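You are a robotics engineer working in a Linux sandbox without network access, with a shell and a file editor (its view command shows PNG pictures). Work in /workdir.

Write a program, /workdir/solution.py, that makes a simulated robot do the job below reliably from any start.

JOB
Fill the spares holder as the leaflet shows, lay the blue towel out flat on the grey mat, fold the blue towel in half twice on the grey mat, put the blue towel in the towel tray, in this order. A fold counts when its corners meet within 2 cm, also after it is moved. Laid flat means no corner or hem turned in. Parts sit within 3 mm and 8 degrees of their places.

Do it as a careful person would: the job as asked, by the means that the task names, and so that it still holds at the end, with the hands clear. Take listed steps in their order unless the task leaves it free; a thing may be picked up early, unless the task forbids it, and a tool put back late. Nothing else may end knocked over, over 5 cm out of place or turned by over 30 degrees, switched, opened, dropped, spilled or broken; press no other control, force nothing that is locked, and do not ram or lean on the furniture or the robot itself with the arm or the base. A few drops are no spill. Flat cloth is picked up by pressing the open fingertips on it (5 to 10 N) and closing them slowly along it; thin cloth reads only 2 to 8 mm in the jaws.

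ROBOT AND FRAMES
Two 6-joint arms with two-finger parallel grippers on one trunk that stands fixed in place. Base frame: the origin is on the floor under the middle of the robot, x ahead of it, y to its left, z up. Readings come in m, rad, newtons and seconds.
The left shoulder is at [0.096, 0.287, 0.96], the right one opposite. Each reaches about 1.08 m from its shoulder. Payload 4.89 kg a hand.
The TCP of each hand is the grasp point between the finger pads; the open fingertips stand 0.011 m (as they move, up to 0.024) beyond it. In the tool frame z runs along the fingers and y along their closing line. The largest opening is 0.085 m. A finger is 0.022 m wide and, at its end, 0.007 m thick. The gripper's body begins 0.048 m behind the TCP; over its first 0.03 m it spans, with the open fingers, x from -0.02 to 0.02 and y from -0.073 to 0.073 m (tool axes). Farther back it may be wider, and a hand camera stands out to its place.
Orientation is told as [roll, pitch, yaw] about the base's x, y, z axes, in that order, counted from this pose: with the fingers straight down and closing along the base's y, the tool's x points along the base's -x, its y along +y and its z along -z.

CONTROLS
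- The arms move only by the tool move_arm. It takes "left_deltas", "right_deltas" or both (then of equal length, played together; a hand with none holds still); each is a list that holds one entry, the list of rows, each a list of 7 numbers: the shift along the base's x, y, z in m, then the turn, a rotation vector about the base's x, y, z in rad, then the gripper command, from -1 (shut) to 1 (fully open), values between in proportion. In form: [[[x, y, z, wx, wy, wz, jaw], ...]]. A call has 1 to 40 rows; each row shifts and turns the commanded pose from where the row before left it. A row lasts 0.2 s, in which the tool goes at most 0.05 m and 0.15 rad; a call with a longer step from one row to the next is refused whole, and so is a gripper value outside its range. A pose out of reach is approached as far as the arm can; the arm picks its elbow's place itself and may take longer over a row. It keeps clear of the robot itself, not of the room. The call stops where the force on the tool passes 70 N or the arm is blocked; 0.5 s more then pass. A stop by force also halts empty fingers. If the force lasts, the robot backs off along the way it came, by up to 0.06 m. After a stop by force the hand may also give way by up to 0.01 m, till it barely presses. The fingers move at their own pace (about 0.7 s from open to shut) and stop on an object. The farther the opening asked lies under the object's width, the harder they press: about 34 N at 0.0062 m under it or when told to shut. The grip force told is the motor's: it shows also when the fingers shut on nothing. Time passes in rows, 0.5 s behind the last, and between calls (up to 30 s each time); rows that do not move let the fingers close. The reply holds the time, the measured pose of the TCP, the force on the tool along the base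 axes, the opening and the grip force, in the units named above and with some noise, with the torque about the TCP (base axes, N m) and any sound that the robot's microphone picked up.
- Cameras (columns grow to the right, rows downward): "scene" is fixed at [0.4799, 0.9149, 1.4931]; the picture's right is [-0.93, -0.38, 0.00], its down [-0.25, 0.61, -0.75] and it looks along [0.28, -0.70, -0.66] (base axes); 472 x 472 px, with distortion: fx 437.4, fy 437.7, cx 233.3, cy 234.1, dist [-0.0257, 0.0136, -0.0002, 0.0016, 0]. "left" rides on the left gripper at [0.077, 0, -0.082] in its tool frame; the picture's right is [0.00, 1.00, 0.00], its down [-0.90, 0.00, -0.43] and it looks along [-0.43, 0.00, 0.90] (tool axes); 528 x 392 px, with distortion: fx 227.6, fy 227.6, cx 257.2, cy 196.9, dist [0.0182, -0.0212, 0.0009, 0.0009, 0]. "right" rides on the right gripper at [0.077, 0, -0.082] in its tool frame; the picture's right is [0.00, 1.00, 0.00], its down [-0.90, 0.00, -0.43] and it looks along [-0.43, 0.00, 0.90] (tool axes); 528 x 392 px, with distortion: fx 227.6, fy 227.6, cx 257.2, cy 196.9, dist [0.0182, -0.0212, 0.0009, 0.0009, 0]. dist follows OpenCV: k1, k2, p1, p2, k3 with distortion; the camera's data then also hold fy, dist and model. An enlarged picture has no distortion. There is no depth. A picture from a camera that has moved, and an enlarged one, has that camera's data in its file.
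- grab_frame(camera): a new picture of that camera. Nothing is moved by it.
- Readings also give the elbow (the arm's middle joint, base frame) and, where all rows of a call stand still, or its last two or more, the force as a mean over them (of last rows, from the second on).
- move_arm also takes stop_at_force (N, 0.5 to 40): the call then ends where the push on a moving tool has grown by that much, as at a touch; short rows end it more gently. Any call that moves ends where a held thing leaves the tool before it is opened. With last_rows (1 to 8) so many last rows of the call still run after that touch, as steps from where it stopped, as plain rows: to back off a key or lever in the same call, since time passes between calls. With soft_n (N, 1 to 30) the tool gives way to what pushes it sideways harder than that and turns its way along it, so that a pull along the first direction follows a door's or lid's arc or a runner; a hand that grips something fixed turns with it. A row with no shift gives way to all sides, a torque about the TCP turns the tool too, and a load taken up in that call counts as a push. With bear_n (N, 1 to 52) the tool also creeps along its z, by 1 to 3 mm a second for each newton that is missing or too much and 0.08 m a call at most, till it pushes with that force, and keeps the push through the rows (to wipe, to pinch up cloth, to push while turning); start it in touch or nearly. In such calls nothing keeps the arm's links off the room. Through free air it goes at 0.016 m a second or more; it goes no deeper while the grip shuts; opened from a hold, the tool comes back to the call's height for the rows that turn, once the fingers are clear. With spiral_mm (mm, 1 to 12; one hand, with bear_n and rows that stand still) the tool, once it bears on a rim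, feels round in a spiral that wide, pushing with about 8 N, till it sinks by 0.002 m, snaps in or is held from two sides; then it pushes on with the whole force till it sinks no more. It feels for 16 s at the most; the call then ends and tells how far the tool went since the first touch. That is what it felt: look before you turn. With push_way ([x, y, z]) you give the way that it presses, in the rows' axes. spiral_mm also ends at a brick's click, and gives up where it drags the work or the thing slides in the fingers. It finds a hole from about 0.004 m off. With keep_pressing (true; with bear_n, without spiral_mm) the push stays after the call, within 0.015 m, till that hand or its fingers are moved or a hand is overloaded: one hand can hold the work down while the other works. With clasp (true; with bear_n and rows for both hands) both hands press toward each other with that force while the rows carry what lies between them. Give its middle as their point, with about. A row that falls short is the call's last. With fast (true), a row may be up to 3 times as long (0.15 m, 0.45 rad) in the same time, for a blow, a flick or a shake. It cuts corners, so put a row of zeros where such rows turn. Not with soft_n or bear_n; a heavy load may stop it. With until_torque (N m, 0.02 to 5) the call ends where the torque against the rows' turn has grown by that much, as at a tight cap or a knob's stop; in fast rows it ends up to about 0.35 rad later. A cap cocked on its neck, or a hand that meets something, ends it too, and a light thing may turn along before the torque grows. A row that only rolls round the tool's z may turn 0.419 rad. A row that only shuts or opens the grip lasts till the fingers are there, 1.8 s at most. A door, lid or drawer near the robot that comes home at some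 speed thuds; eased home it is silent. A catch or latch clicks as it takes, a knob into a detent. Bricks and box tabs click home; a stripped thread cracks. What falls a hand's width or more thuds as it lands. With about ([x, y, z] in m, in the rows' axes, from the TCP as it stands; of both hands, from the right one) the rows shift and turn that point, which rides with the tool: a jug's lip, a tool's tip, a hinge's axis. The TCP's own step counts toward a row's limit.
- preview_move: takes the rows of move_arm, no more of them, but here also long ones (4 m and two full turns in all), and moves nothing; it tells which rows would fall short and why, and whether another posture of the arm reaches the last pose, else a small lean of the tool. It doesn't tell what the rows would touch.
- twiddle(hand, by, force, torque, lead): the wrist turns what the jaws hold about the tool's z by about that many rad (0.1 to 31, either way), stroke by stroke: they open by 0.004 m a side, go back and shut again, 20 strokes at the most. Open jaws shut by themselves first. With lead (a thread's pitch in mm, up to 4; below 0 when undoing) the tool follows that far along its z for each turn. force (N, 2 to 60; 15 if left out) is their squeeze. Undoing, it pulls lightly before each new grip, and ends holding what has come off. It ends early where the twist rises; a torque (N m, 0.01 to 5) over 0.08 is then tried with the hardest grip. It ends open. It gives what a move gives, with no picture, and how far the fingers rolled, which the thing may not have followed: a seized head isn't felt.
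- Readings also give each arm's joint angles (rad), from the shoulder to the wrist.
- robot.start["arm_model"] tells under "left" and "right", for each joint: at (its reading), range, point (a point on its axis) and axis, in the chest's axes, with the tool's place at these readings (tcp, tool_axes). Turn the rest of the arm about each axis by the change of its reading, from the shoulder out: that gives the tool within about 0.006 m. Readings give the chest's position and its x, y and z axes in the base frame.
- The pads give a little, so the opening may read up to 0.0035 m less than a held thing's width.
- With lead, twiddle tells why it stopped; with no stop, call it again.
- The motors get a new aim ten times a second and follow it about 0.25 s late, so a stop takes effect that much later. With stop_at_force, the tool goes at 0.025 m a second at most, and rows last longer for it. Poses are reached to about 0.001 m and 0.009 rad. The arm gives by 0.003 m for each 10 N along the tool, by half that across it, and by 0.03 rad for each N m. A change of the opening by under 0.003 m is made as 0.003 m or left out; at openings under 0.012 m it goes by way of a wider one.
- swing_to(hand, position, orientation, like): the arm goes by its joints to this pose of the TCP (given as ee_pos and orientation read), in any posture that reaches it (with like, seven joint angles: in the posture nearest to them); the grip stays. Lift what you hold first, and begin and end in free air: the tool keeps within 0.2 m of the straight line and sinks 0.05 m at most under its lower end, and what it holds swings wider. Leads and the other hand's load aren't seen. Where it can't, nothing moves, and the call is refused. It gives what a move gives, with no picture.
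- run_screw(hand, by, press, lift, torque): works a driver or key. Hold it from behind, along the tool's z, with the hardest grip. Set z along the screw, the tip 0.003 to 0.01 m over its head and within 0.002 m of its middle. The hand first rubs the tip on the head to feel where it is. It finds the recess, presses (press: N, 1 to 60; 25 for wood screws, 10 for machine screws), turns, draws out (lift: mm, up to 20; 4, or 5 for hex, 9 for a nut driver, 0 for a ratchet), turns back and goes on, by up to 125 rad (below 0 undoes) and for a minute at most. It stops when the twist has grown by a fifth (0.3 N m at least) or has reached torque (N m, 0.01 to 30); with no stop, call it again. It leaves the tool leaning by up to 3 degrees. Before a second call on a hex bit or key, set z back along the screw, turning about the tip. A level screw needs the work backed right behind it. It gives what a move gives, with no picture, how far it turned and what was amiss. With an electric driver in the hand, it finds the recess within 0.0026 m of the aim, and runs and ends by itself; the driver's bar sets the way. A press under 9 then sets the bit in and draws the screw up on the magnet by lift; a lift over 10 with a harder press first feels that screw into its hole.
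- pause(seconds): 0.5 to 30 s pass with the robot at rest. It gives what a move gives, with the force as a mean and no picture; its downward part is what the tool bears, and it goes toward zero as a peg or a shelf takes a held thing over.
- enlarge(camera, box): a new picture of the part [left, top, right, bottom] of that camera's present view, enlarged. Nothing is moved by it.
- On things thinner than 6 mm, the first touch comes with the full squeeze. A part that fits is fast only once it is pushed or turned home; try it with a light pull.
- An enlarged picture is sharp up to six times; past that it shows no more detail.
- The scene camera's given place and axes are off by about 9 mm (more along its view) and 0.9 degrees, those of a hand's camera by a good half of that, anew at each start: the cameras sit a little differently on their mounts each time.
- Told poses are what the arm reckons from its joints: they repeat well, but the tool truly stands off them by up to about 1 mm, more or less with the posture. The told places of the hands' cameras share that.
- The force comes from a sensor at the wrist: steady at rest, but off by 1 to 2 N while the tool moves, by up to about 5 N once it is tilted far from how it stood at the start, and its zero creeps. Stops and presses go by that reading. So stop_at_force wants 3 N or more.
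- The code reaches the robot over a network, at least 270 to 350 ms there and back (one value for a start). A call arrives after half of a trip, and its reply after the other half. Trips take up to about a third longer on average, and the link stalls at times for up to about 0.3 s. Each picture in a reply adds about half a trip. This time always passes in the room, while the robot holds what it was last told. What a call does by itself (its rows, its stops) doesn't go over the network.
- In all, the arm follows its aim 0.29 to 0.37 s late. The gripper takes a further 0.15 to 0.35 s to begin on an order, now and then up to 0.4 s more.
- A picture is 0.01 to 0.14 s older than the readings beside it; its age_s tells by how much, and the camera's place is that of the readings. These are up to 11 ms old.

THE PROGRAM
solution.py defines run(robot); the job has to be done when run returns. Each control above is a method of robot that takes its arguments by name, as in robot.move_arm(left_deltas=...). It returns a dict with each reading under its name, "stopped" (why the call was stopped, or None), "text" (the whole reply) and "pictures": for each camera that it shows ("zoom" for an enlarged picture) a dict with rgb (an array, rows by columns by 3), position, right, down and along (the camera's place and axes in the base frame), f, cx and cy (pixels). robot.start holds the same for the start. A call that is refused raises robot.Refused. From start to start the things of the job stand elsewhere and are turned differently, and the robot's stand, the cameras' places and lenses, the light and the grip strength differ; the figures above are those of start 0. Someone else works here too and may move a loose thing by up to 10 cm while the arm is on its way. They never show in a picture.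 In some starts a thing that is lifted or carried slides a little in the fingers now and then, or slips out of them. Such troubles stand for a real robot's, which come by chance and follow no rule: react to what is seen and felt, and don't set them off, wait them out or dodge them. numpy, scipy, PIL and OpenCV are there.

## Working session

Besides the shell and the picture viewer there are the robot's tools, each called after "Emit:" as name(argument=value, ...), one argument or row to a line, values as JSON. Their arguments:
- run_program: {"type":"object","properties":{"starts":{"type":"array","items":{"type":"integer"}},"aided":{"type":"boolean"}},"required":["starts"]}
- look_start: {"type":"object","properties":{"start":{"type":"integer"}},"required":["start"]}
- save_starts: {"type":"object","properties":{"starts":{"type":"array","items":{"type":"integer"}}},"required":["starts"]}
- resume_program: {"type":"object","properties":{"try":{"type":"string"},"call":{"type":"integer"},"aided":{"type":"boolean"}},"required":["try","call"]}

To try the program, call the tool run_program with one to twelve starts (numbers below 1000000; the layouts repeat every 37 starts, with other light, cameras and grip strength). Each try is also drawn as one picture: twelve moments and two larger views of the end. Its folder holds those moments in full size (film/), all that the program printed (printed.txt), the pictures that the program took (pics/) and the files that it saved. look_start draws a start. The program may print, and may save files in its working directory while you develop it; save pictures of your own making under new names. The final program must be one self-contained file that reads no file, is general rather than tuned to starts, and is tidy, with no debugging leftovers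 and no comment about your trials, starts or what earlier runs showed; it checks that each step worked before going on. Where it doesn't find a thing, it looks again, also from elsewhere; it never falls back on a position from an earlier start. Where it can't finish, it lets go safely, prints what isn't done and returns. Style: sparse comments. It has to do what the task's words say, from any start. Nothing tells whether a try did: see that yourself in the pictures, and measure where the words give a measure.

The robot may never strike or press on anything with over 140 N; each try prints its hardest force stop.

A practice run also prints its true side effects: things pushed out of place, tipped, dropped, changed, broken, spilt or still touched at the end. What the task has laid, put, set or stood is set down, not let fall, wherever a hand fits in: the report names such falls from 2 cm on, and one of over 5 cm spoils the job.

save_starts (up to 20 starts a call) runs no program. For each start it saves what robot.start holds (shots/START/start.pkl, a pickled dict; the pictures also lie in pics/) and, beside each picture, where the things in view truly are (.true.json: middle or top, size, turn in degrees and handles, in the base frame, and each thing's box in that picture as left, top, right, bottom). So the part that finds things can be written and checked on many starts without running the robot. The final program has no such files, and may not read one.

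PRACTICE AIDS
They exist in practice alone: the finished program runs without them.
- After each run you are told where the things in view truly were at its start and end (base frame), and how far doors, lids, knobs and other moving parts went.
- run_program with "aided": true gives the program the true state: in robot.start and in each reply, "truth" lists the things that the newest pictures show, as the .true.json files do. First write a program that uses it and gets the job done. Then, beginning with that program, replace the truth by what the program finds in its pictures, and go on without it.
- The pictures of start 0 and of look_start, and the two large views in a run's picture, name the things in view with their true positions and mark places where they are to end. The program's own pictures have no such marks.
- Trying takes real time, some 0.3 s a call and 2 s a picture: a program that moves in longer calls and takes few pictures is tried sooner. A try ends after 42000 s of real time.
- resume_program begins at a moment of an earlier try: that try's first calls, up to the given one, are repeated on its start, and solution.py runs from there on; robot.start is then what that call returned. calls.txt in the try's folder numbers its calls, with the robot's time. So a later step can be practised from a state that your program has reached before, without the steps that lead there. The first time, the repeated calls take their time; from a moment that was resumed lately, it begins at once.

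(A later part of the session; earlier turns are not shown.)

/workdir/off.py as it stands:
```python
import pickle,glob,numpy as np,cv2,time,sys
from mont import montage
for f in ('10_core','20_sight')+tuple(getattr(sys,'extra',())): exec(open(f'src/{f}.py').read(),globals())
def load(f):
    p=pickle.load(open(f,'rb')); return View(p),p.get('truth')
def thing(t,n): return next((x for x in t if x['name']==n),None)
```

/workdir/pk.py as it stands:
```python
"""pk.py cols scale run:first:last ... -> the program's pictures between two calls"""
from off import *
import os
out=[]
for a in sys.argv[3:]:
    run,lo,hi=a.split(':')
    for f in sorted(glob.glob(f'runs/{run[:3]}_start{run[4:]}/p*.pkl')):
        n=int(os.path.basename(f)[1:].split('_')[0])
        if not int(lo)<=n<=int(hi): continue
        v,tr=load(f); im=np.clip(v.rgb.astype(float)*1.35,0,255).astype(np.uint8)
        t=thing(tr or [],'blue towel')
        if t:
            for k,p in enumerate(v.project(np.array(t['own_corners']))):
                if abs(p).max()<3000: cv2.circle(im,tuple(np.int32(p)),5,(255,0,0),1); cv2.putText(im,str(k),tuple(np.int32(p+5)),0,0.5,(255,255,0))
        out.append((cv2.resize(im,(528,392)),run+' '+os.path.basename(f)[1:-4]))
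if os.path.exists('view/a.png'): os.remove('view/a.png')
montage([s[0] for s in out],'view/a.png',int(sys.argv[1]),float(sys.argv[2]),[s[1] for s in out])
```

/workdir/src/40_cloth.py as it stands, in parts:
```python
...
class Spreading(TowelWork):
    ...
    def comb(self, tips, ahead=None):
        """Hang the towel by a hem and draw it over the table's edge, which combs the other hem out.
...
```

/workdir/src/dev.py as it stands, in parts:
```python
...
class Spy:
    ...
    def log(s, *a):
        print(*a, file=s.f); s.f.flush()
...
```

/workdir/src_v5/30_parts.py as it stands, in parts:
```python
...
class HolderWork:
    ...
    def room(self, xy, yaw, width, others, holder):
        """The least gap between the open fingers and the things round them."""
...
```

```bash
cd /workdir
sed -n 1,438p src/30_parts.py
```

```text
# log(red / green), log(blue / green) and log(brightness), all against the grey mat: means, then spreads
MATERIALS = {
    "table": ((-0.14, -0.15, -0.15), (0.045, 0.05, 0.4)),
    "shade": ((-0.14, -0.16, -0.8), (0.05, 0.06, 0.3)),
    "mat": ((0.0, 0.0, -0.1), (0.03, 0.03, 0.35)),
    "wood": ((0.27, -0.35, -0.2), (0.06, 0.08, 0.5)),
    "brass": ((0.26, -0.85, -0.4), (0.1, 0.22, 0.6)),
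    "copper": ((0.48, -0.48, -0.1), (0.1, 0.14, 0.6)),
    "pink": ((0.38, -0.01, -0.3), (0.13, 0.08, 0.7)),
    "white": ((0.02, -0.11, 0.05), (0.045, 0.05, 0.5)),
    "black": ((-0.03, -0.14, -1.75), (0.13, 0.14, 0.35)),
}

# steps: (radius, from, to, material) up the axis; grip: (height of the fingertips, width there)
Kind = namedtuple("Kind", "name steps top bore grip")
WIDE_CUP = Kind("wide cup", ((0.015, 0, 0.027, "white"), (0.0115, 0.04, 0.048, "white")), "bright", 0.009, (0.018, 0.03))
GAS_LENS = Kind("gas lens", ((0.011, 0, 0.02, "brass"), (0.0047, 0.027, 0.0445, "copper")), "copper", 0, (0.029, 0.0095))
SMALL_CUP = Kind("small cup", ((0.009, 0, 0.027, "pink"), (0.0065, 0.038, 0.047, "pink")), "pink", 0.0042, (0.018, 0.018))
BACK_CAP = Kind("back cap", ((0.0075, 0, 0.028, "black"), (0.004, 0.028, 0.042, "brass")), "brass", 0, (0.018, 0.015))

# the leaflet's plan, in its order: the part, and its hole from the holder's middle (back, left)
LEAFLET = [(kind, np.array([back, left])) for kind, back, lefts in (
    (WIDE_CUP, 0.024, (0.0884, 0.0402)), (GAS_LENS, 0.024, (-0.0047, -0.0465, -0.0884)),
    (SMALL_CUP, -0.024, (0.0884, 0.0443, 0.0004)), (BACK_CAP, -0.024, (-0.0445, -0.0884))) for left in lefts]
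HOLDER = np.array([0.096, 0.23])
HOLDER_HEIGHT = 0.0185
HOLE_DEPTH = 0.0135

KINDS = (WIDE_CUP, GAS_LENS, SMALL_CUP, BACK_CAP)
Part = namedtuple("Part", "kind foot axis score")
Grip = namedtuple("Grip", "height width lean")
LEVEL_AXES = [np.append(heading(angle), 0) for angle in np.radians(np.arange(0, 360, 15))]


def ring(count, first=0.0, last=2 * np.pi):
    angles = first + (last - first) * (np.arange(count) + 0.5) / count
    return np.stack([np.cos(angles), np.sin(angles)], -1)


def sample(image, pixels):
    flat = pixels.reshape(-1, 2).astype(np.float32)
    sheet = np.resize(flat, (len(flat) // 1024 + 1, 1024, 2))
    found = cv2.remap(image, sheet, None, cv2.INTER_LINEAR).reshape(-1, *image.shape[2:])
    return found[:len(flat)].reshape(*pixels.shape[:-1], *image.shape[2:])


class Sight:
    """A view sorted into materials, in which parts and holes can be found."""

    def __init__(self, view, grey):
        self.view = view
        colour = cv2.GaussianBlur(view.rgb.astype(np.float32), (0, 0), 0.6) / np.float32(grey) + 0.03
        self.tone = np.log(colour + 0.12)
        r, g, b = np.moveaxis(colour, -1, 0)
        values = np.log(np.dstack([r / g, b / g, (r + g + b) / 3]))
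        odds = {name: np.exp(-0.5 * (((values - mean) / spread) ** 2).sum(-1)) for name, (mean, spread) in MATERIALS.items()}
        total = sum(odds.values()) + 0.003
        self.maps = {name: (odd / total).astype(np.float32) for name, odd in odds.items()}
        self.maps["ground"] = sum(self.maps[name] for name in ("table", "shade", "mat", "wood"))
        self.maps["bright"] = self.maps["white"] * np.clip(3 * values[..., 2] + 1.5, 0, 1).astype(np.float32)
        self.maps["dark"] = np.clip(-1.6 * values[..., 2] - 0.4, 0, 1).astype(np.float32)

    def frame(self, feet, axis):
        """Across the axis: the ways toward the camera and sideways."""
        side = np.cross(axis, self.view.place - feet)
        side /= np.linalg.norm(side, axis=-1, keepdims=True)
        return np.stack([np.cross(side, axis), side, np.broadcast_to(axis, side.shape)], -2)

    def likeness(self, kind, feet, axis, lowest=0.0):
        """For each cue to such a part at each of the feet: how much of it shows, and how much is in view."""
        cues = []
        for radius, low, high, material in kind.steps:
            heights = np.linspace(max(low, lowest) + 0.002, high - 0.002, 3)
            cues.append((material, [(*xy, z) for xy in radius * ring(3, -1.3, 1.3) for z in heights]))
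        if axis[2] > 0.5:
            cues.append((kind.top, [(*xy, high) for xy in ring(8) * (radius + kind.bore) / 2]))
            if kind.bore:
                cues.append(("dark", [(*xy, high) for xy in ring(4) * kind.bore / 2]))
            cues.append(("ground", [(*xy, lowest + 0.002) for xy in ring(6, -2, 2) * (kind.steps[0][0] + 0.004)]))
        else:
            cues += [("ground", [(0, side * (radius + 0.003), z) for z in np.linspace(low + 0.003, high, 3)])
                     for radius, low, high, _ in kind.steps for side in (1, -1)]
            cues += [("ground", [(0, side * 0.003, z) for side in (1, -1)]) for z in (-0.004 - kind.steps[0][0], high + 0.004 + radius)]
        frames, shown = self.frame(feet, axis), []
        side_on = np.clip(2.5 * np.linalg.norm(np.cross(axis, self.view.place - feet), axis=1) / np.linalg.norm(self.view.place - feet, axis=1), 0, 1)
        for material, spots in cues:
            points = feet[:, None] + np.array(spots) @ frames
            clear = clear_of_fingers(self.view, points) * side_on[:, None] ** 2
            shown.append(((sample(self.maps[material], self.view.project(points)) * clear).mean(1), clear.mean(1)))
        return np.array(shown)

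    def contrast(self, points, normals, shifts):
        """The strength of the edges along an outline, for each shift of it."""
        depth = np.linalg.norm(points.mean(0) - self.view.place)
        normals = normals * max(0.0004, 0.9 * depth / self.view.matrix[0, 0])
        pixels = [self.view.project(points + shifts[:, None] + sign * normals) for sign in (1, -1)]
        inside = np.all((pixels[0] > 2) & (pixels[0] < np.array(self.tone.shape[1::-1]) - 3), (0, 2))
        step = np.linalg.norm(sample(self.tone, pixels[0]) - sample(self.tone, pixels[1]), axis=-1)
        return np.tanh(step[:, inside] / 0.7).mean(1) if inside.any() else np.zeros(len(shifts))

    def best_shift(self, points, normals, reach, ways=np.eye(3)[:2]):
        shift = np.zeros(3)
        for half, cell in ((reach, 0.0004), (0.0005, 0.0001)):
            steps = np.arange(-half, half + cell / 2, cell)
            shifts = shift + np.stack(np.meshgrid(*[steps] * len(ways)), -1).reshape(-1, len(ways)) @ ways
            strength = self.contrast(points, normals, shifts)
            shift = shifts[np.argmax(strength)]
        return shift, strength.max()

    def outline(self, kind, foot, axis=UP, top=True, below=1.0):
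        """Points on a part's visible edges, with their outward normals."""
        spots = []
        for radius, low, high, _ in kind.steps:
            heights = np.arange(low + 0.001, min(high, below), 0.002)
            spots += [(0, s * radius, z, 0, s, 0) for z in heights for s in (1, -1)]
        if top:
            spots += [(*(way * r), high, *way, 0) for r in (radius, kind.bore) if r for way in ring(32)]
        spots += [(*(way * kind.steps[0][0]), 0, *way, 0) for way in ring(20, -1.3, 1.3)]
        spots, frame = np.array(spots), self.frame(foot, axis)
        return foot + spots[:, :3] @ frame, spots[:, 3:] @ frame


def agreement(sights, kind, feet, axis, lowest=0.0):
    shown = np.sum([s.likeness(kind, feet, axis, lowest) for s in sights], 0)
    cues = shown[:, 0] / np.maximum(shown[:, 1], 0.6)
    strict = 0.5 if axis[2] else 0.7
    return np.minimum((1 - strict) * cues.mean(0) + strict * cues.min(0), 0.99)


def find_parts(sights, kind, ground, axes=(UP,)):
    """Those points of the ground at which the sights agree on a part of this kind, the best first."""
    radius, _, high, material = kind.steps[0]
    found = []
    for axis in axes:
        feet = ground + UP * radius * (1 - axis[2])
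        fronts = [feet + axis * high / 2 + radius * s.frame(feet, axis)[:, 0] for s in sights]
        feet = feet[np.max([sample(s.maps[material], s.view.project(p)) for s, p in zip(sights, fronts)], 0) > 0.3]
        if len(feet):
            scores = agreement(sights, kind, feet, axis)
            found += [Part(kind, foot, axis, score) for foot, score in zip(feet, scores) if score > 0.4]
    return apart(found)


def middle_of(part):
    return part.foot + part.axis * 0.02


def apart(parts):
    """The best of those parts that claim the same spot."""
    kept = []
    for part in sorted(parts, key=lambda p: -p.score):
        if all(distance(middle_of(part)[:2], middle_of(k)[:2]) > 0.004 + part.kind.steps[0][0] + 0.8 * k.kind.steps[0][0] for k in kept):
            kept.append(part)
    return kept


def gap_to_box(points, middle, way, half):
    """Distances of points from a rectangle whose first side runs along way."""
    local = (np.atleast_2d(points)[:, :2] - middle[:2]) @ np.array([way, across(way)]).T
    return np.linalg.norm(np.maximum(abs(local) - half, 0), axis=1)


class HolderWork:
    """Fills the spares holder with the left hand."""

    hand = "left"

    def __init__(self, arms, bench):
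        self.arms, self.bench = arms, bench
        self.top = bench.table_z + HOLDER_HEIGHT
        self.grid = Grid(bench.mat + [-0.01, 0.3], np.array([0.25, 0.36]), 0.002)
        self.middle = self.turn = self.spots = self.held = None
        self.parts, self.filled = [], {}

    def note(self, *a):
        pass

    def hole(self, index):
        back, left = LEAFLET[index][1]
        return np.array([*(self.middle + back * heading(self.turn) + left * across(heading(self.turn))), self.top])

    def sight(self, point=None, half=110):
        """An enlarged picture round the point, or of all that the fingers leave free."""
        view = self.arms.look(self.hand, [82, 0, 442, 270]) if point is None else self.arms.look_at(self.hand, point, half)
        return Sight(view, self.bench.grey[self.hand])

    def locate_holder(self, sights):
        wood = np.max([s.view.plan(self.grid, self.top, s.maps["wood"]) for s in sights], 0)
        wood = np.min([np.where(clear_of_fingers(s.view, self.grid.points(self.top)), s.view.plan(self.grid, self.top, 1 - s.maps["table"] - s.maps["mat"]), 1)
                       for s in sights] + [wood], 0)
        fill = ndimage.uniform_filter(wood, np.round(HOLDER / self.grid.cell).astype(int) | 1, mode="constant")
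        best = np.unravel_index(np.argmax(fill), fill.shape)
        if fill[best] < 0.5:
            raise Trouble("the holder was not found")
        self.middle = self.grid.place(best[::-1])
        fits = []
        for self.turn in np.radians(np.arange(-3, 3.1, 0.5)):
            fits.append((*sights[0].best_shift(*self.rims(), 0.006), self.turn))
        shift, _, self.turn = max(fits, key=lambda fit: fit[1])
        self.middle = self.middle + shift[:2]

    def rims(self, near=None):
        """The rims of the empty holes, with their normals."""
        ways = np.c_[ring(24), np.zeros(24)]
        empty = [k for k in range(len(LEAFLET)) if k not in self.filled and (near is None or distance(self.hole(k), near) < 0.07)]
        points = [self.hole(k) + ways * (LEAFLET[k][0].steps[0][0] + 0.0003) for k in empty]
        return np.concatenate(points), np.tile(ways, (len(empty), 1))

    def ground(self, sights):
        """The points of the table, the mat and the holder on which a part could stand."""
        points = self.grid.points(0)
        on_holder = gap_to_box(points.reshape(-1, 3), self.middle, heading(self.turn), HOLDER / 2).reshape(self.grid.shape) < 0.003
        points[..., 2] = np.where(on_holder, self.top, self.bench.floor(points))
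        green = np.max([s.view.plan(self.grid, self.bench.table_z, s.maps["table"] + s.maps["shade"]) for s in sights], 0)
        level = ndimage.binary_opening(green > 0.6, iterations=2) | (points[..., 2] > self.bench.table_z)
        level = cv2.morphologyEx(np.pad(level, 40).astype(np.uint8), cv2.MORPH_CLOSE, np.ones((31, 31)))[40:-40, 40:-40]
        return points[ndimage.binary_erosion(level, iterations=4)]

    def survey(self):
        """Look at the holder and the parts from several sides."""
        arms, sights = self.arms, []
        for offset, yaw in (((-0.14, 0.38), 0.0), ((-0.04, 0.2), 1.3), ((-0.07, 0.48), -1.1), ((-0.16, 0.12), 0.0)):
            arms.move({self.hand: pose(self.bench.mat + offset, self.bench.table_z + 0.26, yaw, heading(yaw) * 0.15), self.hand + "_width": FULL_OPEN})
            sights.append(self.sight())
        if self.spots is None:
            self.locate_holder(sights)
            self.spots = self.ground(sights)
        seats = [Part(kind, self.hole(k) - UP * HOLE_DEPTH, UP, 1.0) for k, (kind, _) in enumerate(LEAFLET)]
        scores = [agreement(sights, seat.kind, seat.foot[None], UP, HOLE_DEPTH)[0] for seat in seats]
        self.filled = {k: seat for k, seat in enumerate(seats) if scores[k] > 0.33}
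        self.parts = self.loose([p for kind in KINDS for p in find_parts(sights, kind, self.spots)])
        sure = [p.kind for p in [*self.parts, *self.filled.values()] if p.score > 0.48]
        missing = [kind for kind in KINDS if sure.count(kind) < sum(k is kind for k, _ in LEAFLET)]
        self.parts = self.loose(self.parts + [p for kind in missing for p in find_parts(sights, kind, self.spots, LEVEL_AXES)])
        self.note("parts", self.parts)
        self.note("seats", np.array(scores))

    def loose(self, found):
        """Those of the found parts that aren't in the holder."""
        return [p for p in apart([*self.filled.values(), *found]) if p.score < 1]

    def look_closer(self, part):
        """The part's exact place as seen from above it; its neighbours are noted anew."""
        sight = self.sight(middle_of(part))
        near = self.spots[np.linalg.norm(self.spots - part.foot, axis=1) < 0.065]
        seen = self.loose([p for kind in KINDS for p in find_parts([sight], kind, near)])
        axes = [axis for axis in LEVEL_AXES if abs(axis @ part.axis) > 0.85]
        again = [p for p in (find_parts([sight], part.kind, near, axes) if axes else seen)
                 if p.kind is part.kind and distance(middle_of(p), middle_of(part)) < (0.02 if axes else 0.008)]
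        self.parts = [p for p in apart(self.parts + seen) if distance(middle_of(p), middle_of(part)) > 0.014]
        if not again:
            raise Trouble(f"the {part.kind.name} is no longer where it was")
        if axes:
            return again[0]
        return again[0]._replace(foot=again[0].foot + sight.best_shift(*sight.outline(part.kind, again[0].foot), 0.004)[0])

    def room(self, xy, yaw, width, others, holder):
        """The least gap between the open fingers and the things round them."""
        gaps, way = [0.012], heading(yaw)
        for side in (1, -1):
            finger, half = xy + side * across(way) * (width / 2 + 0.0055), np.array([0.011, 0.0055])
            gaps += [gap_to_box(p.foot + p.axis * along, finger, way, half)[0] - p.kind.steps[0][0] for p in others for along in (0, 0.04)]
            if holder:
                corners = finger + (np.array([[1, 1], [1, -1], [-1, 1], [-1, -1]]) * half) @ np.array([way, across(way)])
                gaps.append(gap_to_box(corners, self.middle, heading(self.turn), HOLDER / 2).min() * 4 - 0.01)
        return min(gaps)

    def at(self, foot, grip, yaw):
        """The pose that holds, with this grip, an upright part whose foot is there."""
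        p = tip_pose(foot[:2], foot[2] + grip.height, yaw, heading(yaw) * grip.lean, grip.width)
        return shifted(p, heading(yaw) * 0.01 * np.sin(grip.lean))

    def best_yaw(self, foot, grip, width, others):
        """The yaw with the most room at which the hand reaches down to the foot; and its merit."""
        radial, options = bearing(self.arms.outward(self.hand, foot)), [(-1.0, 0.0)]
        low = foot[2] + grip.height < self.top + 0.0015
        for turn in np.radians(np.arange(-90, 91, 10)):
            p = self.at(foot, grip, radial + turn)
            if min(self.arms.spare_reach(self.hand, raised(p, dz)) for dz in (0, 0.07)) > 0.012:
                options.append((self.room(foot[:2], radial + turn, width, others, low) - 0.003 * abs(turn), radial + turn))
        return max(options)

    def plan_grip(self, part, index):
        """Merit, grip, and the yaws for picking the part and for setting it into its hole."""
        others = [p for p in self.parts if p is not part] + list(self.filled.values())
        plans = []
        for lean, higher in itertools.product((0.0, 0.12, 0.25, 0.4), (0.0, 0.003)):
            grip = Grip(part.kind.grip[0] + higher, part.kind.grip[1], lean)
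            pick = self.best_yaw(part.foot, grip, part.kind.steps[0][0] * 2 + 0.007, others)
            put = self.best_yaw(self.hole(index) - UP * HOLE_DEPTH, grip, grip.width + 0.006, others)
            plans.append((min(pick[0], put[0]) + 0.1 * (pick[0] + put[0]) - 0.02 * lean - 2 * higher, grip, pick[1], put[1]))
        return max(plans)

    def travel(self, goal, width=None):
        """Rise, then go over the parts to the goal."""
        arms, hand = self.arms, self.hand
        up = raised(arms.aim[hand], max(goal[2] - arms.aim[hand][2], 0))
        return arms.move({hand: up, "step": 0.025}, {hand: goal, hand + "_width": arms.opening[hand] if width is None else width, "step": 0.04})

    def clamp(self, kind, spot, width, play=0.007):
        """Lower the open fingers round a part and shut them."""
        arms, hand = self.arms, self.hand
        clear = self.bench.table_z + 0.057 - fingertips(spot, width)[2]
        arms.move({hand: raised(spot, clear + 0.024), hand + "_width": kind.steps[0][0] * 2 + play, "rows": 2}, {hand: raised(spot, clear)})
        if arms.move({hand: spot, "step": 0.005}, stop_at_force=5) and arms.aim[hand][2] > spot[2] + 0.002:
            raise Trouble(f"the fingers met something beside the {kind.name}")
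        arms.move({hand + "_width": 0.0})
        self.held = kind
        self.note("held", arms.width(hand), width)
        if abs(arms.width(hand) - width) > 0.005:
            self.release()
            raise Trouble(f"the {kind.name} is not in the fingers")

    def carry(self, goal):
        stopped = self.travel(goal)
        if self.arms.width(self.hand) < 0.004:
            kind, self.held = self.held, None
            raise Trouble(f"the {kind.name} slipped from the fingers")
        if stopped:
            raise Trouble(stopped)

    def touch_down(self, most):
        self.arms.move({self.hand: raised(self.arms.aim[self.hand], -most), "step": 0.0015}, stop_at_force=4)

    def release(self):
        """Open a little and rise clear of the parts."""
        arms, hand = self.arms, self.hand
        rise = max(self.bench.table_z + 0.085 - fingertips(arms.aim[hand])[2], 0)
        arms.move({hand + "_width": max(arms.width(hand) + 0.006, 0.016)}, {hand: raised(arms.aim[hand], rise), "step": 0.02})
        self.held = None

    def free_spot(self):
        spots = [np.array([*(self.bench.mat + offset), self.bench.mat_z]) for offset in ((-0.13, 0.06), (-0.06, 0.1), (-0.14, 0.13))]
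        return max(spots, key=lambda spot: min([0.12] + [distance(p.foot, spot) for p in self.parts]))

    def put_aside(self):
        """Stand what is still held on the mat."""
        arms, hand = self.arms, self.hand
        if self.held and arms.width(hand) > 0.004:
            spot = self.free_spot()
            yaw = bearing(arms.outward(hand, spot))
            down = tip_pose(spot[:2], spot[2] + self.held.grip[0] + 0.018, yaw, heading(yaw) * np.hypot(*arms.aim[hand][4:]), 0.02)
            self.travel(raised(down, 0.05))
            arms.move({hand: down, "step": 0.02})
            self.touch_down(0.045)
        self.release()

    def pick(self, part, index):
        merit, grip, yaw, put_yaw = self.plan_grip(part, index)
        if merit < -0.5:
            raise Trouble(f"a {part.kind.name} is out of reach")
        self.travel(raised(self.at(part.foot, grip, yaw), 0.08 - grip.height), 0.06)
        part = self.look_closer(part)
        width, others = part.kind.steps[0][0] * 2 + 0.007, self.parts + list(self.filled.values())
        if self.room(part.foot[:2], yaw, width, others, False) < min(merit, 0.002):
            yaw = self.best_yaw(part.foot, grip, width, others)[1]
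        self.note("pick", part.kind.name, part.foot, part.score, merit, np.array(grip), yaw, put_yaw)
        self.clamp(part.kind, self.at(part.foot, grip, yaw), grip.width)
        return grip, put_yaw

    def insert(self, index, grip, yaw):
        arms, hand, kind = self.arms, self.hand, self.held
        foot = np.array([*self.hole(index)[:2], self.bench.table_z + 0.066])
        self.carry(self.at(foot, grip, yaw))
        sight = self.sight(foot - UP * 0.012, 80)
        shift, _ = sight.best_shift(*self.rims(self.hole(index)), 0.003)
        slide, seen = sight.best_shift(*sight.outline(kind, foot, top=False, below=0.012), 0.012, UP[None])
        self.note("hole", shift * 1000, "slide", slide[2] * 1000, seen, arms.width(hand))
        rim = self.at(self.hole(index) + shift, grip, yaw)
        arms.move({hand: shifted(arms.aim[hand], shift)}, {hand: raised(rim, 0.004 - min(slide[2], 0)), "step": 0.02})
        for spiral in (3, 6):
            arms.move({hand: arms.aim[hand], "rows": 8}, bear_n=8, push_way=[0, 0, -1], spiral_mm=spiral)
            sunk = rim[2] - arms.aim[hand][2]
            if sunk > HOLE_DEPTH - 0.003:
                break
        self.note("sunk", (rim[:3] - arms.aim[hand][:3]) * 1000)
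        if sunk - min(slide[2] + 0.003, 0) < 0.006:
            raise Trouble(f"the {kind.name} did not go into its hole")
        self.release()
        self.filled[index] = Part(kind, self.hole(index) - UP * HOLE_DEPTH, UP, 1.0)

    def stand_up(self, part):
        """Bring a fallen part to the mat, take it aslant there and set it on its foot."""
        arms, hand, width = self.arms, self.hand, part.kind.steps[0][0] * 2

        def across_body(part, dz=0.0):
            radial = bearing(arms.outward(hand, part.foot))
            yaw = radial + wrap(bearing(part.axis) - radial, np.pi)
            way = heading(yaw) * np.sign(heading(yaw) @ heading(radial))
            return arms.tips(hand, (part.foot + 0.013 * part.axis)[:2], part.foot[2] - width / 2 + 0.0015 + dz, yaw, width=width, way=way)

        self.travel(across_body(part, 0.085), 0.06)
        part = self.look_closer(part)
        self.note("pick", part.kind.name, middle_of(part), part.score, part.axis)
        self.clamp(part.kind, across_body(part), width, 0.011)
        spot = self.free_spot()
        axis = across(arms.outward(hand, spot))
        sense = np.sign(heading(arms.aim[hand][3]) @ part.axis[:2])
        yaw, slant = bearing(sense * axis), (0.96 if sense > 0 else 0.61)
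        level = tip_pose(spot[:2], spot[2] + 0.004, yaw, np.zeros(2), width)
        level[4:] = Rotation.from_euler("z", yaw - arms.aim[hand][3]).apply([*arms.aim[hand][4:], 0])[:2]
        self.carry(raised(level, 0.085))
        arms.move({hand: raised(level, 0.008), "step": 0.025})
        self.touch_down(0.015)
        self.held = None
        aslant = tip_pose(spot[:2], spot[2] + 0.0015, yaw, -axis * slant, width)
        arms.move({hand + "_width": width + 0.007}, {hand: raised(aslant, 0.003), "rows": 8}, {hand: aslant}, {hand + "_width": 0.0})
        upright = tip_pose(spot[:2], spot[2] + 0.02, yaw, axis * (np.pi / 2 - slant), width)
        if arms.width(hand) > width - 0.005:
            arms.move({hand: raised(aslant, 0.03), "step": 0.015}, {hand: raised(upright, 0.01)}, {hand: upright})
            self.touch_down(0.02)
        self.release()

    def fill(self):
        """Set the parts into their holes in the leaflet's order, until a look shows them all there."""
        for _ in range(14):
            try:
                self.survey()
                empty = [index for index in range(len(LEAFLET)) if index not in self.filled]
                if not empty:
                    return
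                for index in empty:
                    kind = LEAFLET[index][0]
                    choices = [p for p in self.parts if p.kind is kind]
                    if not choices:
                        raise Trouble(f"no {kind.name} was found")
                    part = max(choices, key=lambda p: min(p.score, 0.55) + (self.plan_grip(p, index)[0] if p.axis[2] else -0.05))
                    if not part.axis[2]:
                        self.stand_up(part)
                        break
                    self.insert(index, *self.pick(part, index))
            except Trouble as trouble:
                print("holder:", trouble)
                self.note("trouble", str(trouble))
                self.put_aside()
        raise Trouble("the spares holder is not filled")
```

```bash
cd /workdir && sed -n '/^6[6-9] /,/^100 /p' runs/027_start17/log.txt | cut -c1-210 | grep -vE 'grab_frame|enlarge' | head -40; python3 pk.py 3 0.7 027_17:80:86
```

```text
66 move_arm wall 134 t 156.3 | l [0.8953, 0.3357, 0.7967] F [-0.3, 0.9, 0.2] w 0.0099 {'bear_n': 8, 'push_way': [0, 0, -1], 'spiral_mm': 3} STOP stopped in row 8 (left hand): it sank and bears again, or is held
# sunk 66 [-0.3   2.2  14.81]
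67 move_arm wall 136 t 158.9 | l [0.8948, 0.3356, 0.8487] F [0.1, -0.3, -0.5] w 0.0159 
68 move_arm wall 138 t 161.4 | l [0.7592, 0.4763, 0.8442] F [-0.2, -0.5, -0.5] w 0.06 
# pick 69 gas lens [0.7608 0.4748 0.7402] 0.8463 0.0141 [0.029  0.0095 0.    ] 0.08 -0.1464 err [0.2, -0.8]
70 move_arm wall 140 t 164.1 | l [0.7602, 0.4751, 0.8213] F [0.0, -0.1, -0.3] w 0.0293 
71 move_arm wall 141 t 166.2 | l [0.7603, 0.475, 0.7925] F [-0.1, -0.2, -0.4] w 0.0293 {'stop_at_force': 5}
72 move_arm wall 142 t 168.0 | l [0.7603, 0.475, 0.7926] F [0.0, -0.3, -0.1] w 0.0099 
# held 72 0.0099 0.0095
73 move_arm wall 144 t 170.4 | l [0.8567, 0.3473, 0.8588] F [-0.2, -0.1, -0.7] w 0.0  STOP stopped in row 8 (left hand): the held thing left the tool; the commanded pose is now the measured one
# trouble 73 the gas lens slipped from the fingers
74 move_arm wall 145 t 172.2 | l [0.8566, 0.3476, 0.8589] F [-0.2, 0.0, -0.4] w 0.0159 
75 move_arm wall 146 t 174.4 | l [0.6789, 0.4323, 1.0003] F [0.1, -0.8, -0.3] w 0.0847 
77 move_arm wall 149 t 178.0 | l [0.7797, 0.2513, 1.0007] F [0.3, 0.0, -0.7] w 0.0847 
79 move_arm wall 152 t 183.3 | l [0.7491, 0.5314, 1.0002] F [-0.1, -0.9, -0.5] w 0.0847 
81 move_arm wall 155 t 186.6 | l [0.659, 0.1707, 1.0007] F [0.0, -0.3, -0.7] w 0.0847 
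# parts 82 [('s', 0.87, 'up', ''), ('s', 0.86, 'up', ''), ('s', 0.83, 'up', ''), ('b', 0.71, 'up', ''), ('b', 0.69, 'up', ''), ('g', 0.6, 'LYING', '')] [0.0509 0.3332] 0.0
# seats 82 [0.6136 0.6495 0.7662 0.8139 0.1715 0.096  0.097  0.0996 0.1312 0.1321]
83 move_arm wall 161 t 192.9 | l [0.7976, 0.394, 0.8501] F [0.0, -0.3, -0.3] w 0.06 
# pick 84 gas lens [0.798  0.386  0.7512] 0.6902 [-0. -1.  0.] err [0.0, -1.0]
85 move_arm wall 162 t 195.0 | l [0.7973, 0.3923, 0.8213] F [0.3, -0.3, -0.4] w 0.0328 
86 move_arm wall 164 t 198.3 | l [0.7975, 0.392, 0.7752] F [0.1, -0.2, 0.2] w 0.0328 {'stop_at_force': 5} STOP stopped in row 12 (left hand): the force on the tool changed by as much as was asked; the commanded
# trouble 86 the fingers met something beside the gas lens
87 move_arm wall 166 t 200.7 | l [0.7972, 0.3925, 0.8488] F [0.1, -0.5, -0.9] w 0.0389 
88 move_arm wall 168 t 204.0 | l [0.6801, 0.4319, 0.9999] F [-0.3, -0.7, -0.7] w 0.0853 
90 move_arm wall 171 t 207.7 | l [0.7795, 0.2511, 1.0003] F [-0.1, -0.2, -0.7] w 0.0853 
92 move_arm wall 174 t 212.9 | l [0.7496, 0.5309, 0.9997] F [0.1, -0.4, -0.1] w 0.0853 
94 move_arm wall 177 t 216.2 | l [0.6589, 0.1703, 1.0005] F [-0.3, -0.5, -0.3] w 0.0853 
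# parts 95 [('s', 0.88, 'up', ''), ('s', 0.87, 'up', ''), ('s', 0.84, 'up', ''), ('b', 0.71, 'up', ''), ('b', 0.67, 'up', ''), ('g', 0.59, 'LYING', '')] [0.0509 0.3332] 0.0
# seats 95 [0.6241 0.6244 0.7549 0.7937 0.1837 0.0982 0.0983 0.1023 0.1304 0.1318]
96 move_arm wall 183 t 222.7 | l [0.7985, 0.3939, 0.8497] F [-0.1, -0.7, -0.2] w 0.0603 
# pick 97 gas lens [0.798  0.386  0.7512] 0.6994 [-0. -1.  0.] err [0.0, -1.0]
98 move_arm wall 185 t 224.8 | l [0.7985, 0.3939, 0.8213] F [0.3, -0.3, -0.1] w 0.0331 
99 move_arm wall 187 t 228.1 | l [0.7988, 0.394, 0.7755] F [0.2, -0.3, 0.3] w 0.0331 {'stop_at_force': 5} STOP stopped in row 12 (left hand): the force on the tool changed by as much as was asked; the commanded
# trouble 99 the fingers met something beside the gas lens
100 move_arm wall 188 t 230.4 | l [0.7984, 0.3939, 0.8488] F [0.3, -0.1, -0.8] w 0.0391 
```

```bash
cd /workdir
python3 - <<'E'
import re,numpy as np,glob
for s,n in ((3,242),(7,225),(16,310),(21,275),(2,340),(6,335)):
    L=open(f'runs/027_start{s}/log.txt').read().split('\n')
    mat=np.array(eval(re.search(r'mat (\[.*\])',[l for l in L if l.startswith('# mounts')][0])[1]))
    l=[l for l in L if l.startswith(f'{n} ')][0]
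    c=np.array(eval(re.search(r'towel (\[\[.*\]\])',l)[1]))
    print(s,np.round((c[:,:2]-mat)*1000).astype(int).tolist())
    if s==7: print('\n'.join(l[:170] for l in L if re.match(r'2(1[89]|2[0-4]) move',l)))
E
for s in 3 7 16 21; do grep '^# mounts' runs/027_start$s/log.txt | cut -c1-60; grep -E '^(210|227|295|260) ' runs/027_start$s/log.txt | cut -c1-60; done; head -5 runs/027_start7/calls.txt | cut -c1-200; grep -nE '^ *2(09|10|11)\b' runs/027_start7/calls.txt | cut -c1-150
```

```text
3 [[-159, -135], [-158, 138], [-160, 135], [-157, -131]]
7 [[-159, -134], [-153, 142], [-158, 137], [-160, -134]]
218 move_arm wall 857 t 505.5 | l [0.7204, 0.1218, 0.9287] F [-0.1, 0.4, -0.5] w 0.0021 | r [0.7201, -0.1213, 0.9281] F [-0.2, 0.0, 0.0] w 0.0024 
221 move_arm wall 883 t 511.6 | l [0.8051, 0.1211, 0.775] F [-0.9, 0.0, 0.9] w 0.0024 | r [0.8048, -0.1212, 0.7744] F [-0.5, -0.5, 1.0] w 0.0024 
222 move_arm wall 890 t 513.2 | l [0.805, 0.1212, 0.775] F [-0.5, 0.0, 0.2] w 0.0164 | r [0.8048, -0.121, 0.7736] F [0.7, -0.4, 0.8] w 0.0164 
223 move_arm wall 896 t 515.4 | l [0.8254, 0.1213, 0.841] F [-0.4, 0.3, -0.2] w 0.0164 | r [0.825, -0.1209, 0.8402] F [1.3, 0.3, 0.6] w 0.0164 
224 move_arm wall 898 t 519.8 | l [0.5809, 0.3594, 1.04] F [-0.1, 0.0, 0.1] w 0.0164 | r [0.6737, -0.1, 1.0854] F [-0.1, 0.1, 1.8] w 0.0847 
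16 [[-156, -139], [-155, 138], [-158, 138], [-152, -132]]
21 [[-137, 157], [-133, 150], [-141, -154], [-138, -156]]
2 [[-125, -156], [-152, -141], [-136, 162], [-133, 146]]
6 [[-119, -171], [-150, -153], [-137, 160], [-141, 142]]
# mounts {'left': [0.00048, -0.0024, 0.00101, -0.00104, -0.0
210 move_arm wall 786 t 512.5 | l [0.9254, 0.1154, 0.7689] F
227 grab_frame wall 934 towel [[0.957, -0.117, 0.745], [0.95
260 move_arm wall 1194 t 630.7 | l [0.7212, 0.1099, 0.8453] 
295 move_arm wall 1491 t 717.5 | r [0.7941, -0.087, 0.7664] 
# mounts {'left': [0.00048, 0.00503, -0.00267, -0.00395, -0.
210 grab_frame wall 785 towel [[0.961, -0.132, 0.746], [0.94
227 enlarge wall 902 towel [[0.661, -0.134, 0.745], [0.667, 
260 enlarge wall 1258 towel [[0.66, 0.019, 0.759], [0.656, 0
# mounts {'left': [0.00492, -0.00136, -0.00908, 0.00197, 0.0
210 grab_frame wall 843 towel [[0.967, -0.096, 0.745], [0.98
227 move_arm wall 966 t 532.8 | r [0.8363, 0.1088, 0.7738] F
260 move_arm wall 1165 t 600.3 | r [0.9188, -0.0769, 0.8795]
295 grab_frame wall 1440 towel [[0.961, -0.105, 0.747], [0.9
# mounts {'left': [-0.00382, -0.00116, -0.00619, -0.01161, -
210 move_arm wall 760 t 472.9 | l [0.7703, 0.0834, 1.1183] F
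227 move_arm wall 878 t 510.4 | l [1.0013, 0.041, 0.7714] F 
260 grab_frame wall 1121 towel [[0.977, 0.141, 0.745], [0.71
295 move_arm wall 1384 t 666.6 | l [0.7496, 0.1315, 0.8445] 
1 2.5 s move_arm
2 2.8 s grab_frame
3 3.4 s grab_frame
4 6.6 s move_arm
5 10.4 s move_arm
209:209 482.4 s move_arm
210:210 482.7 s grab_frame
211:211 487.6 s move_arm
```

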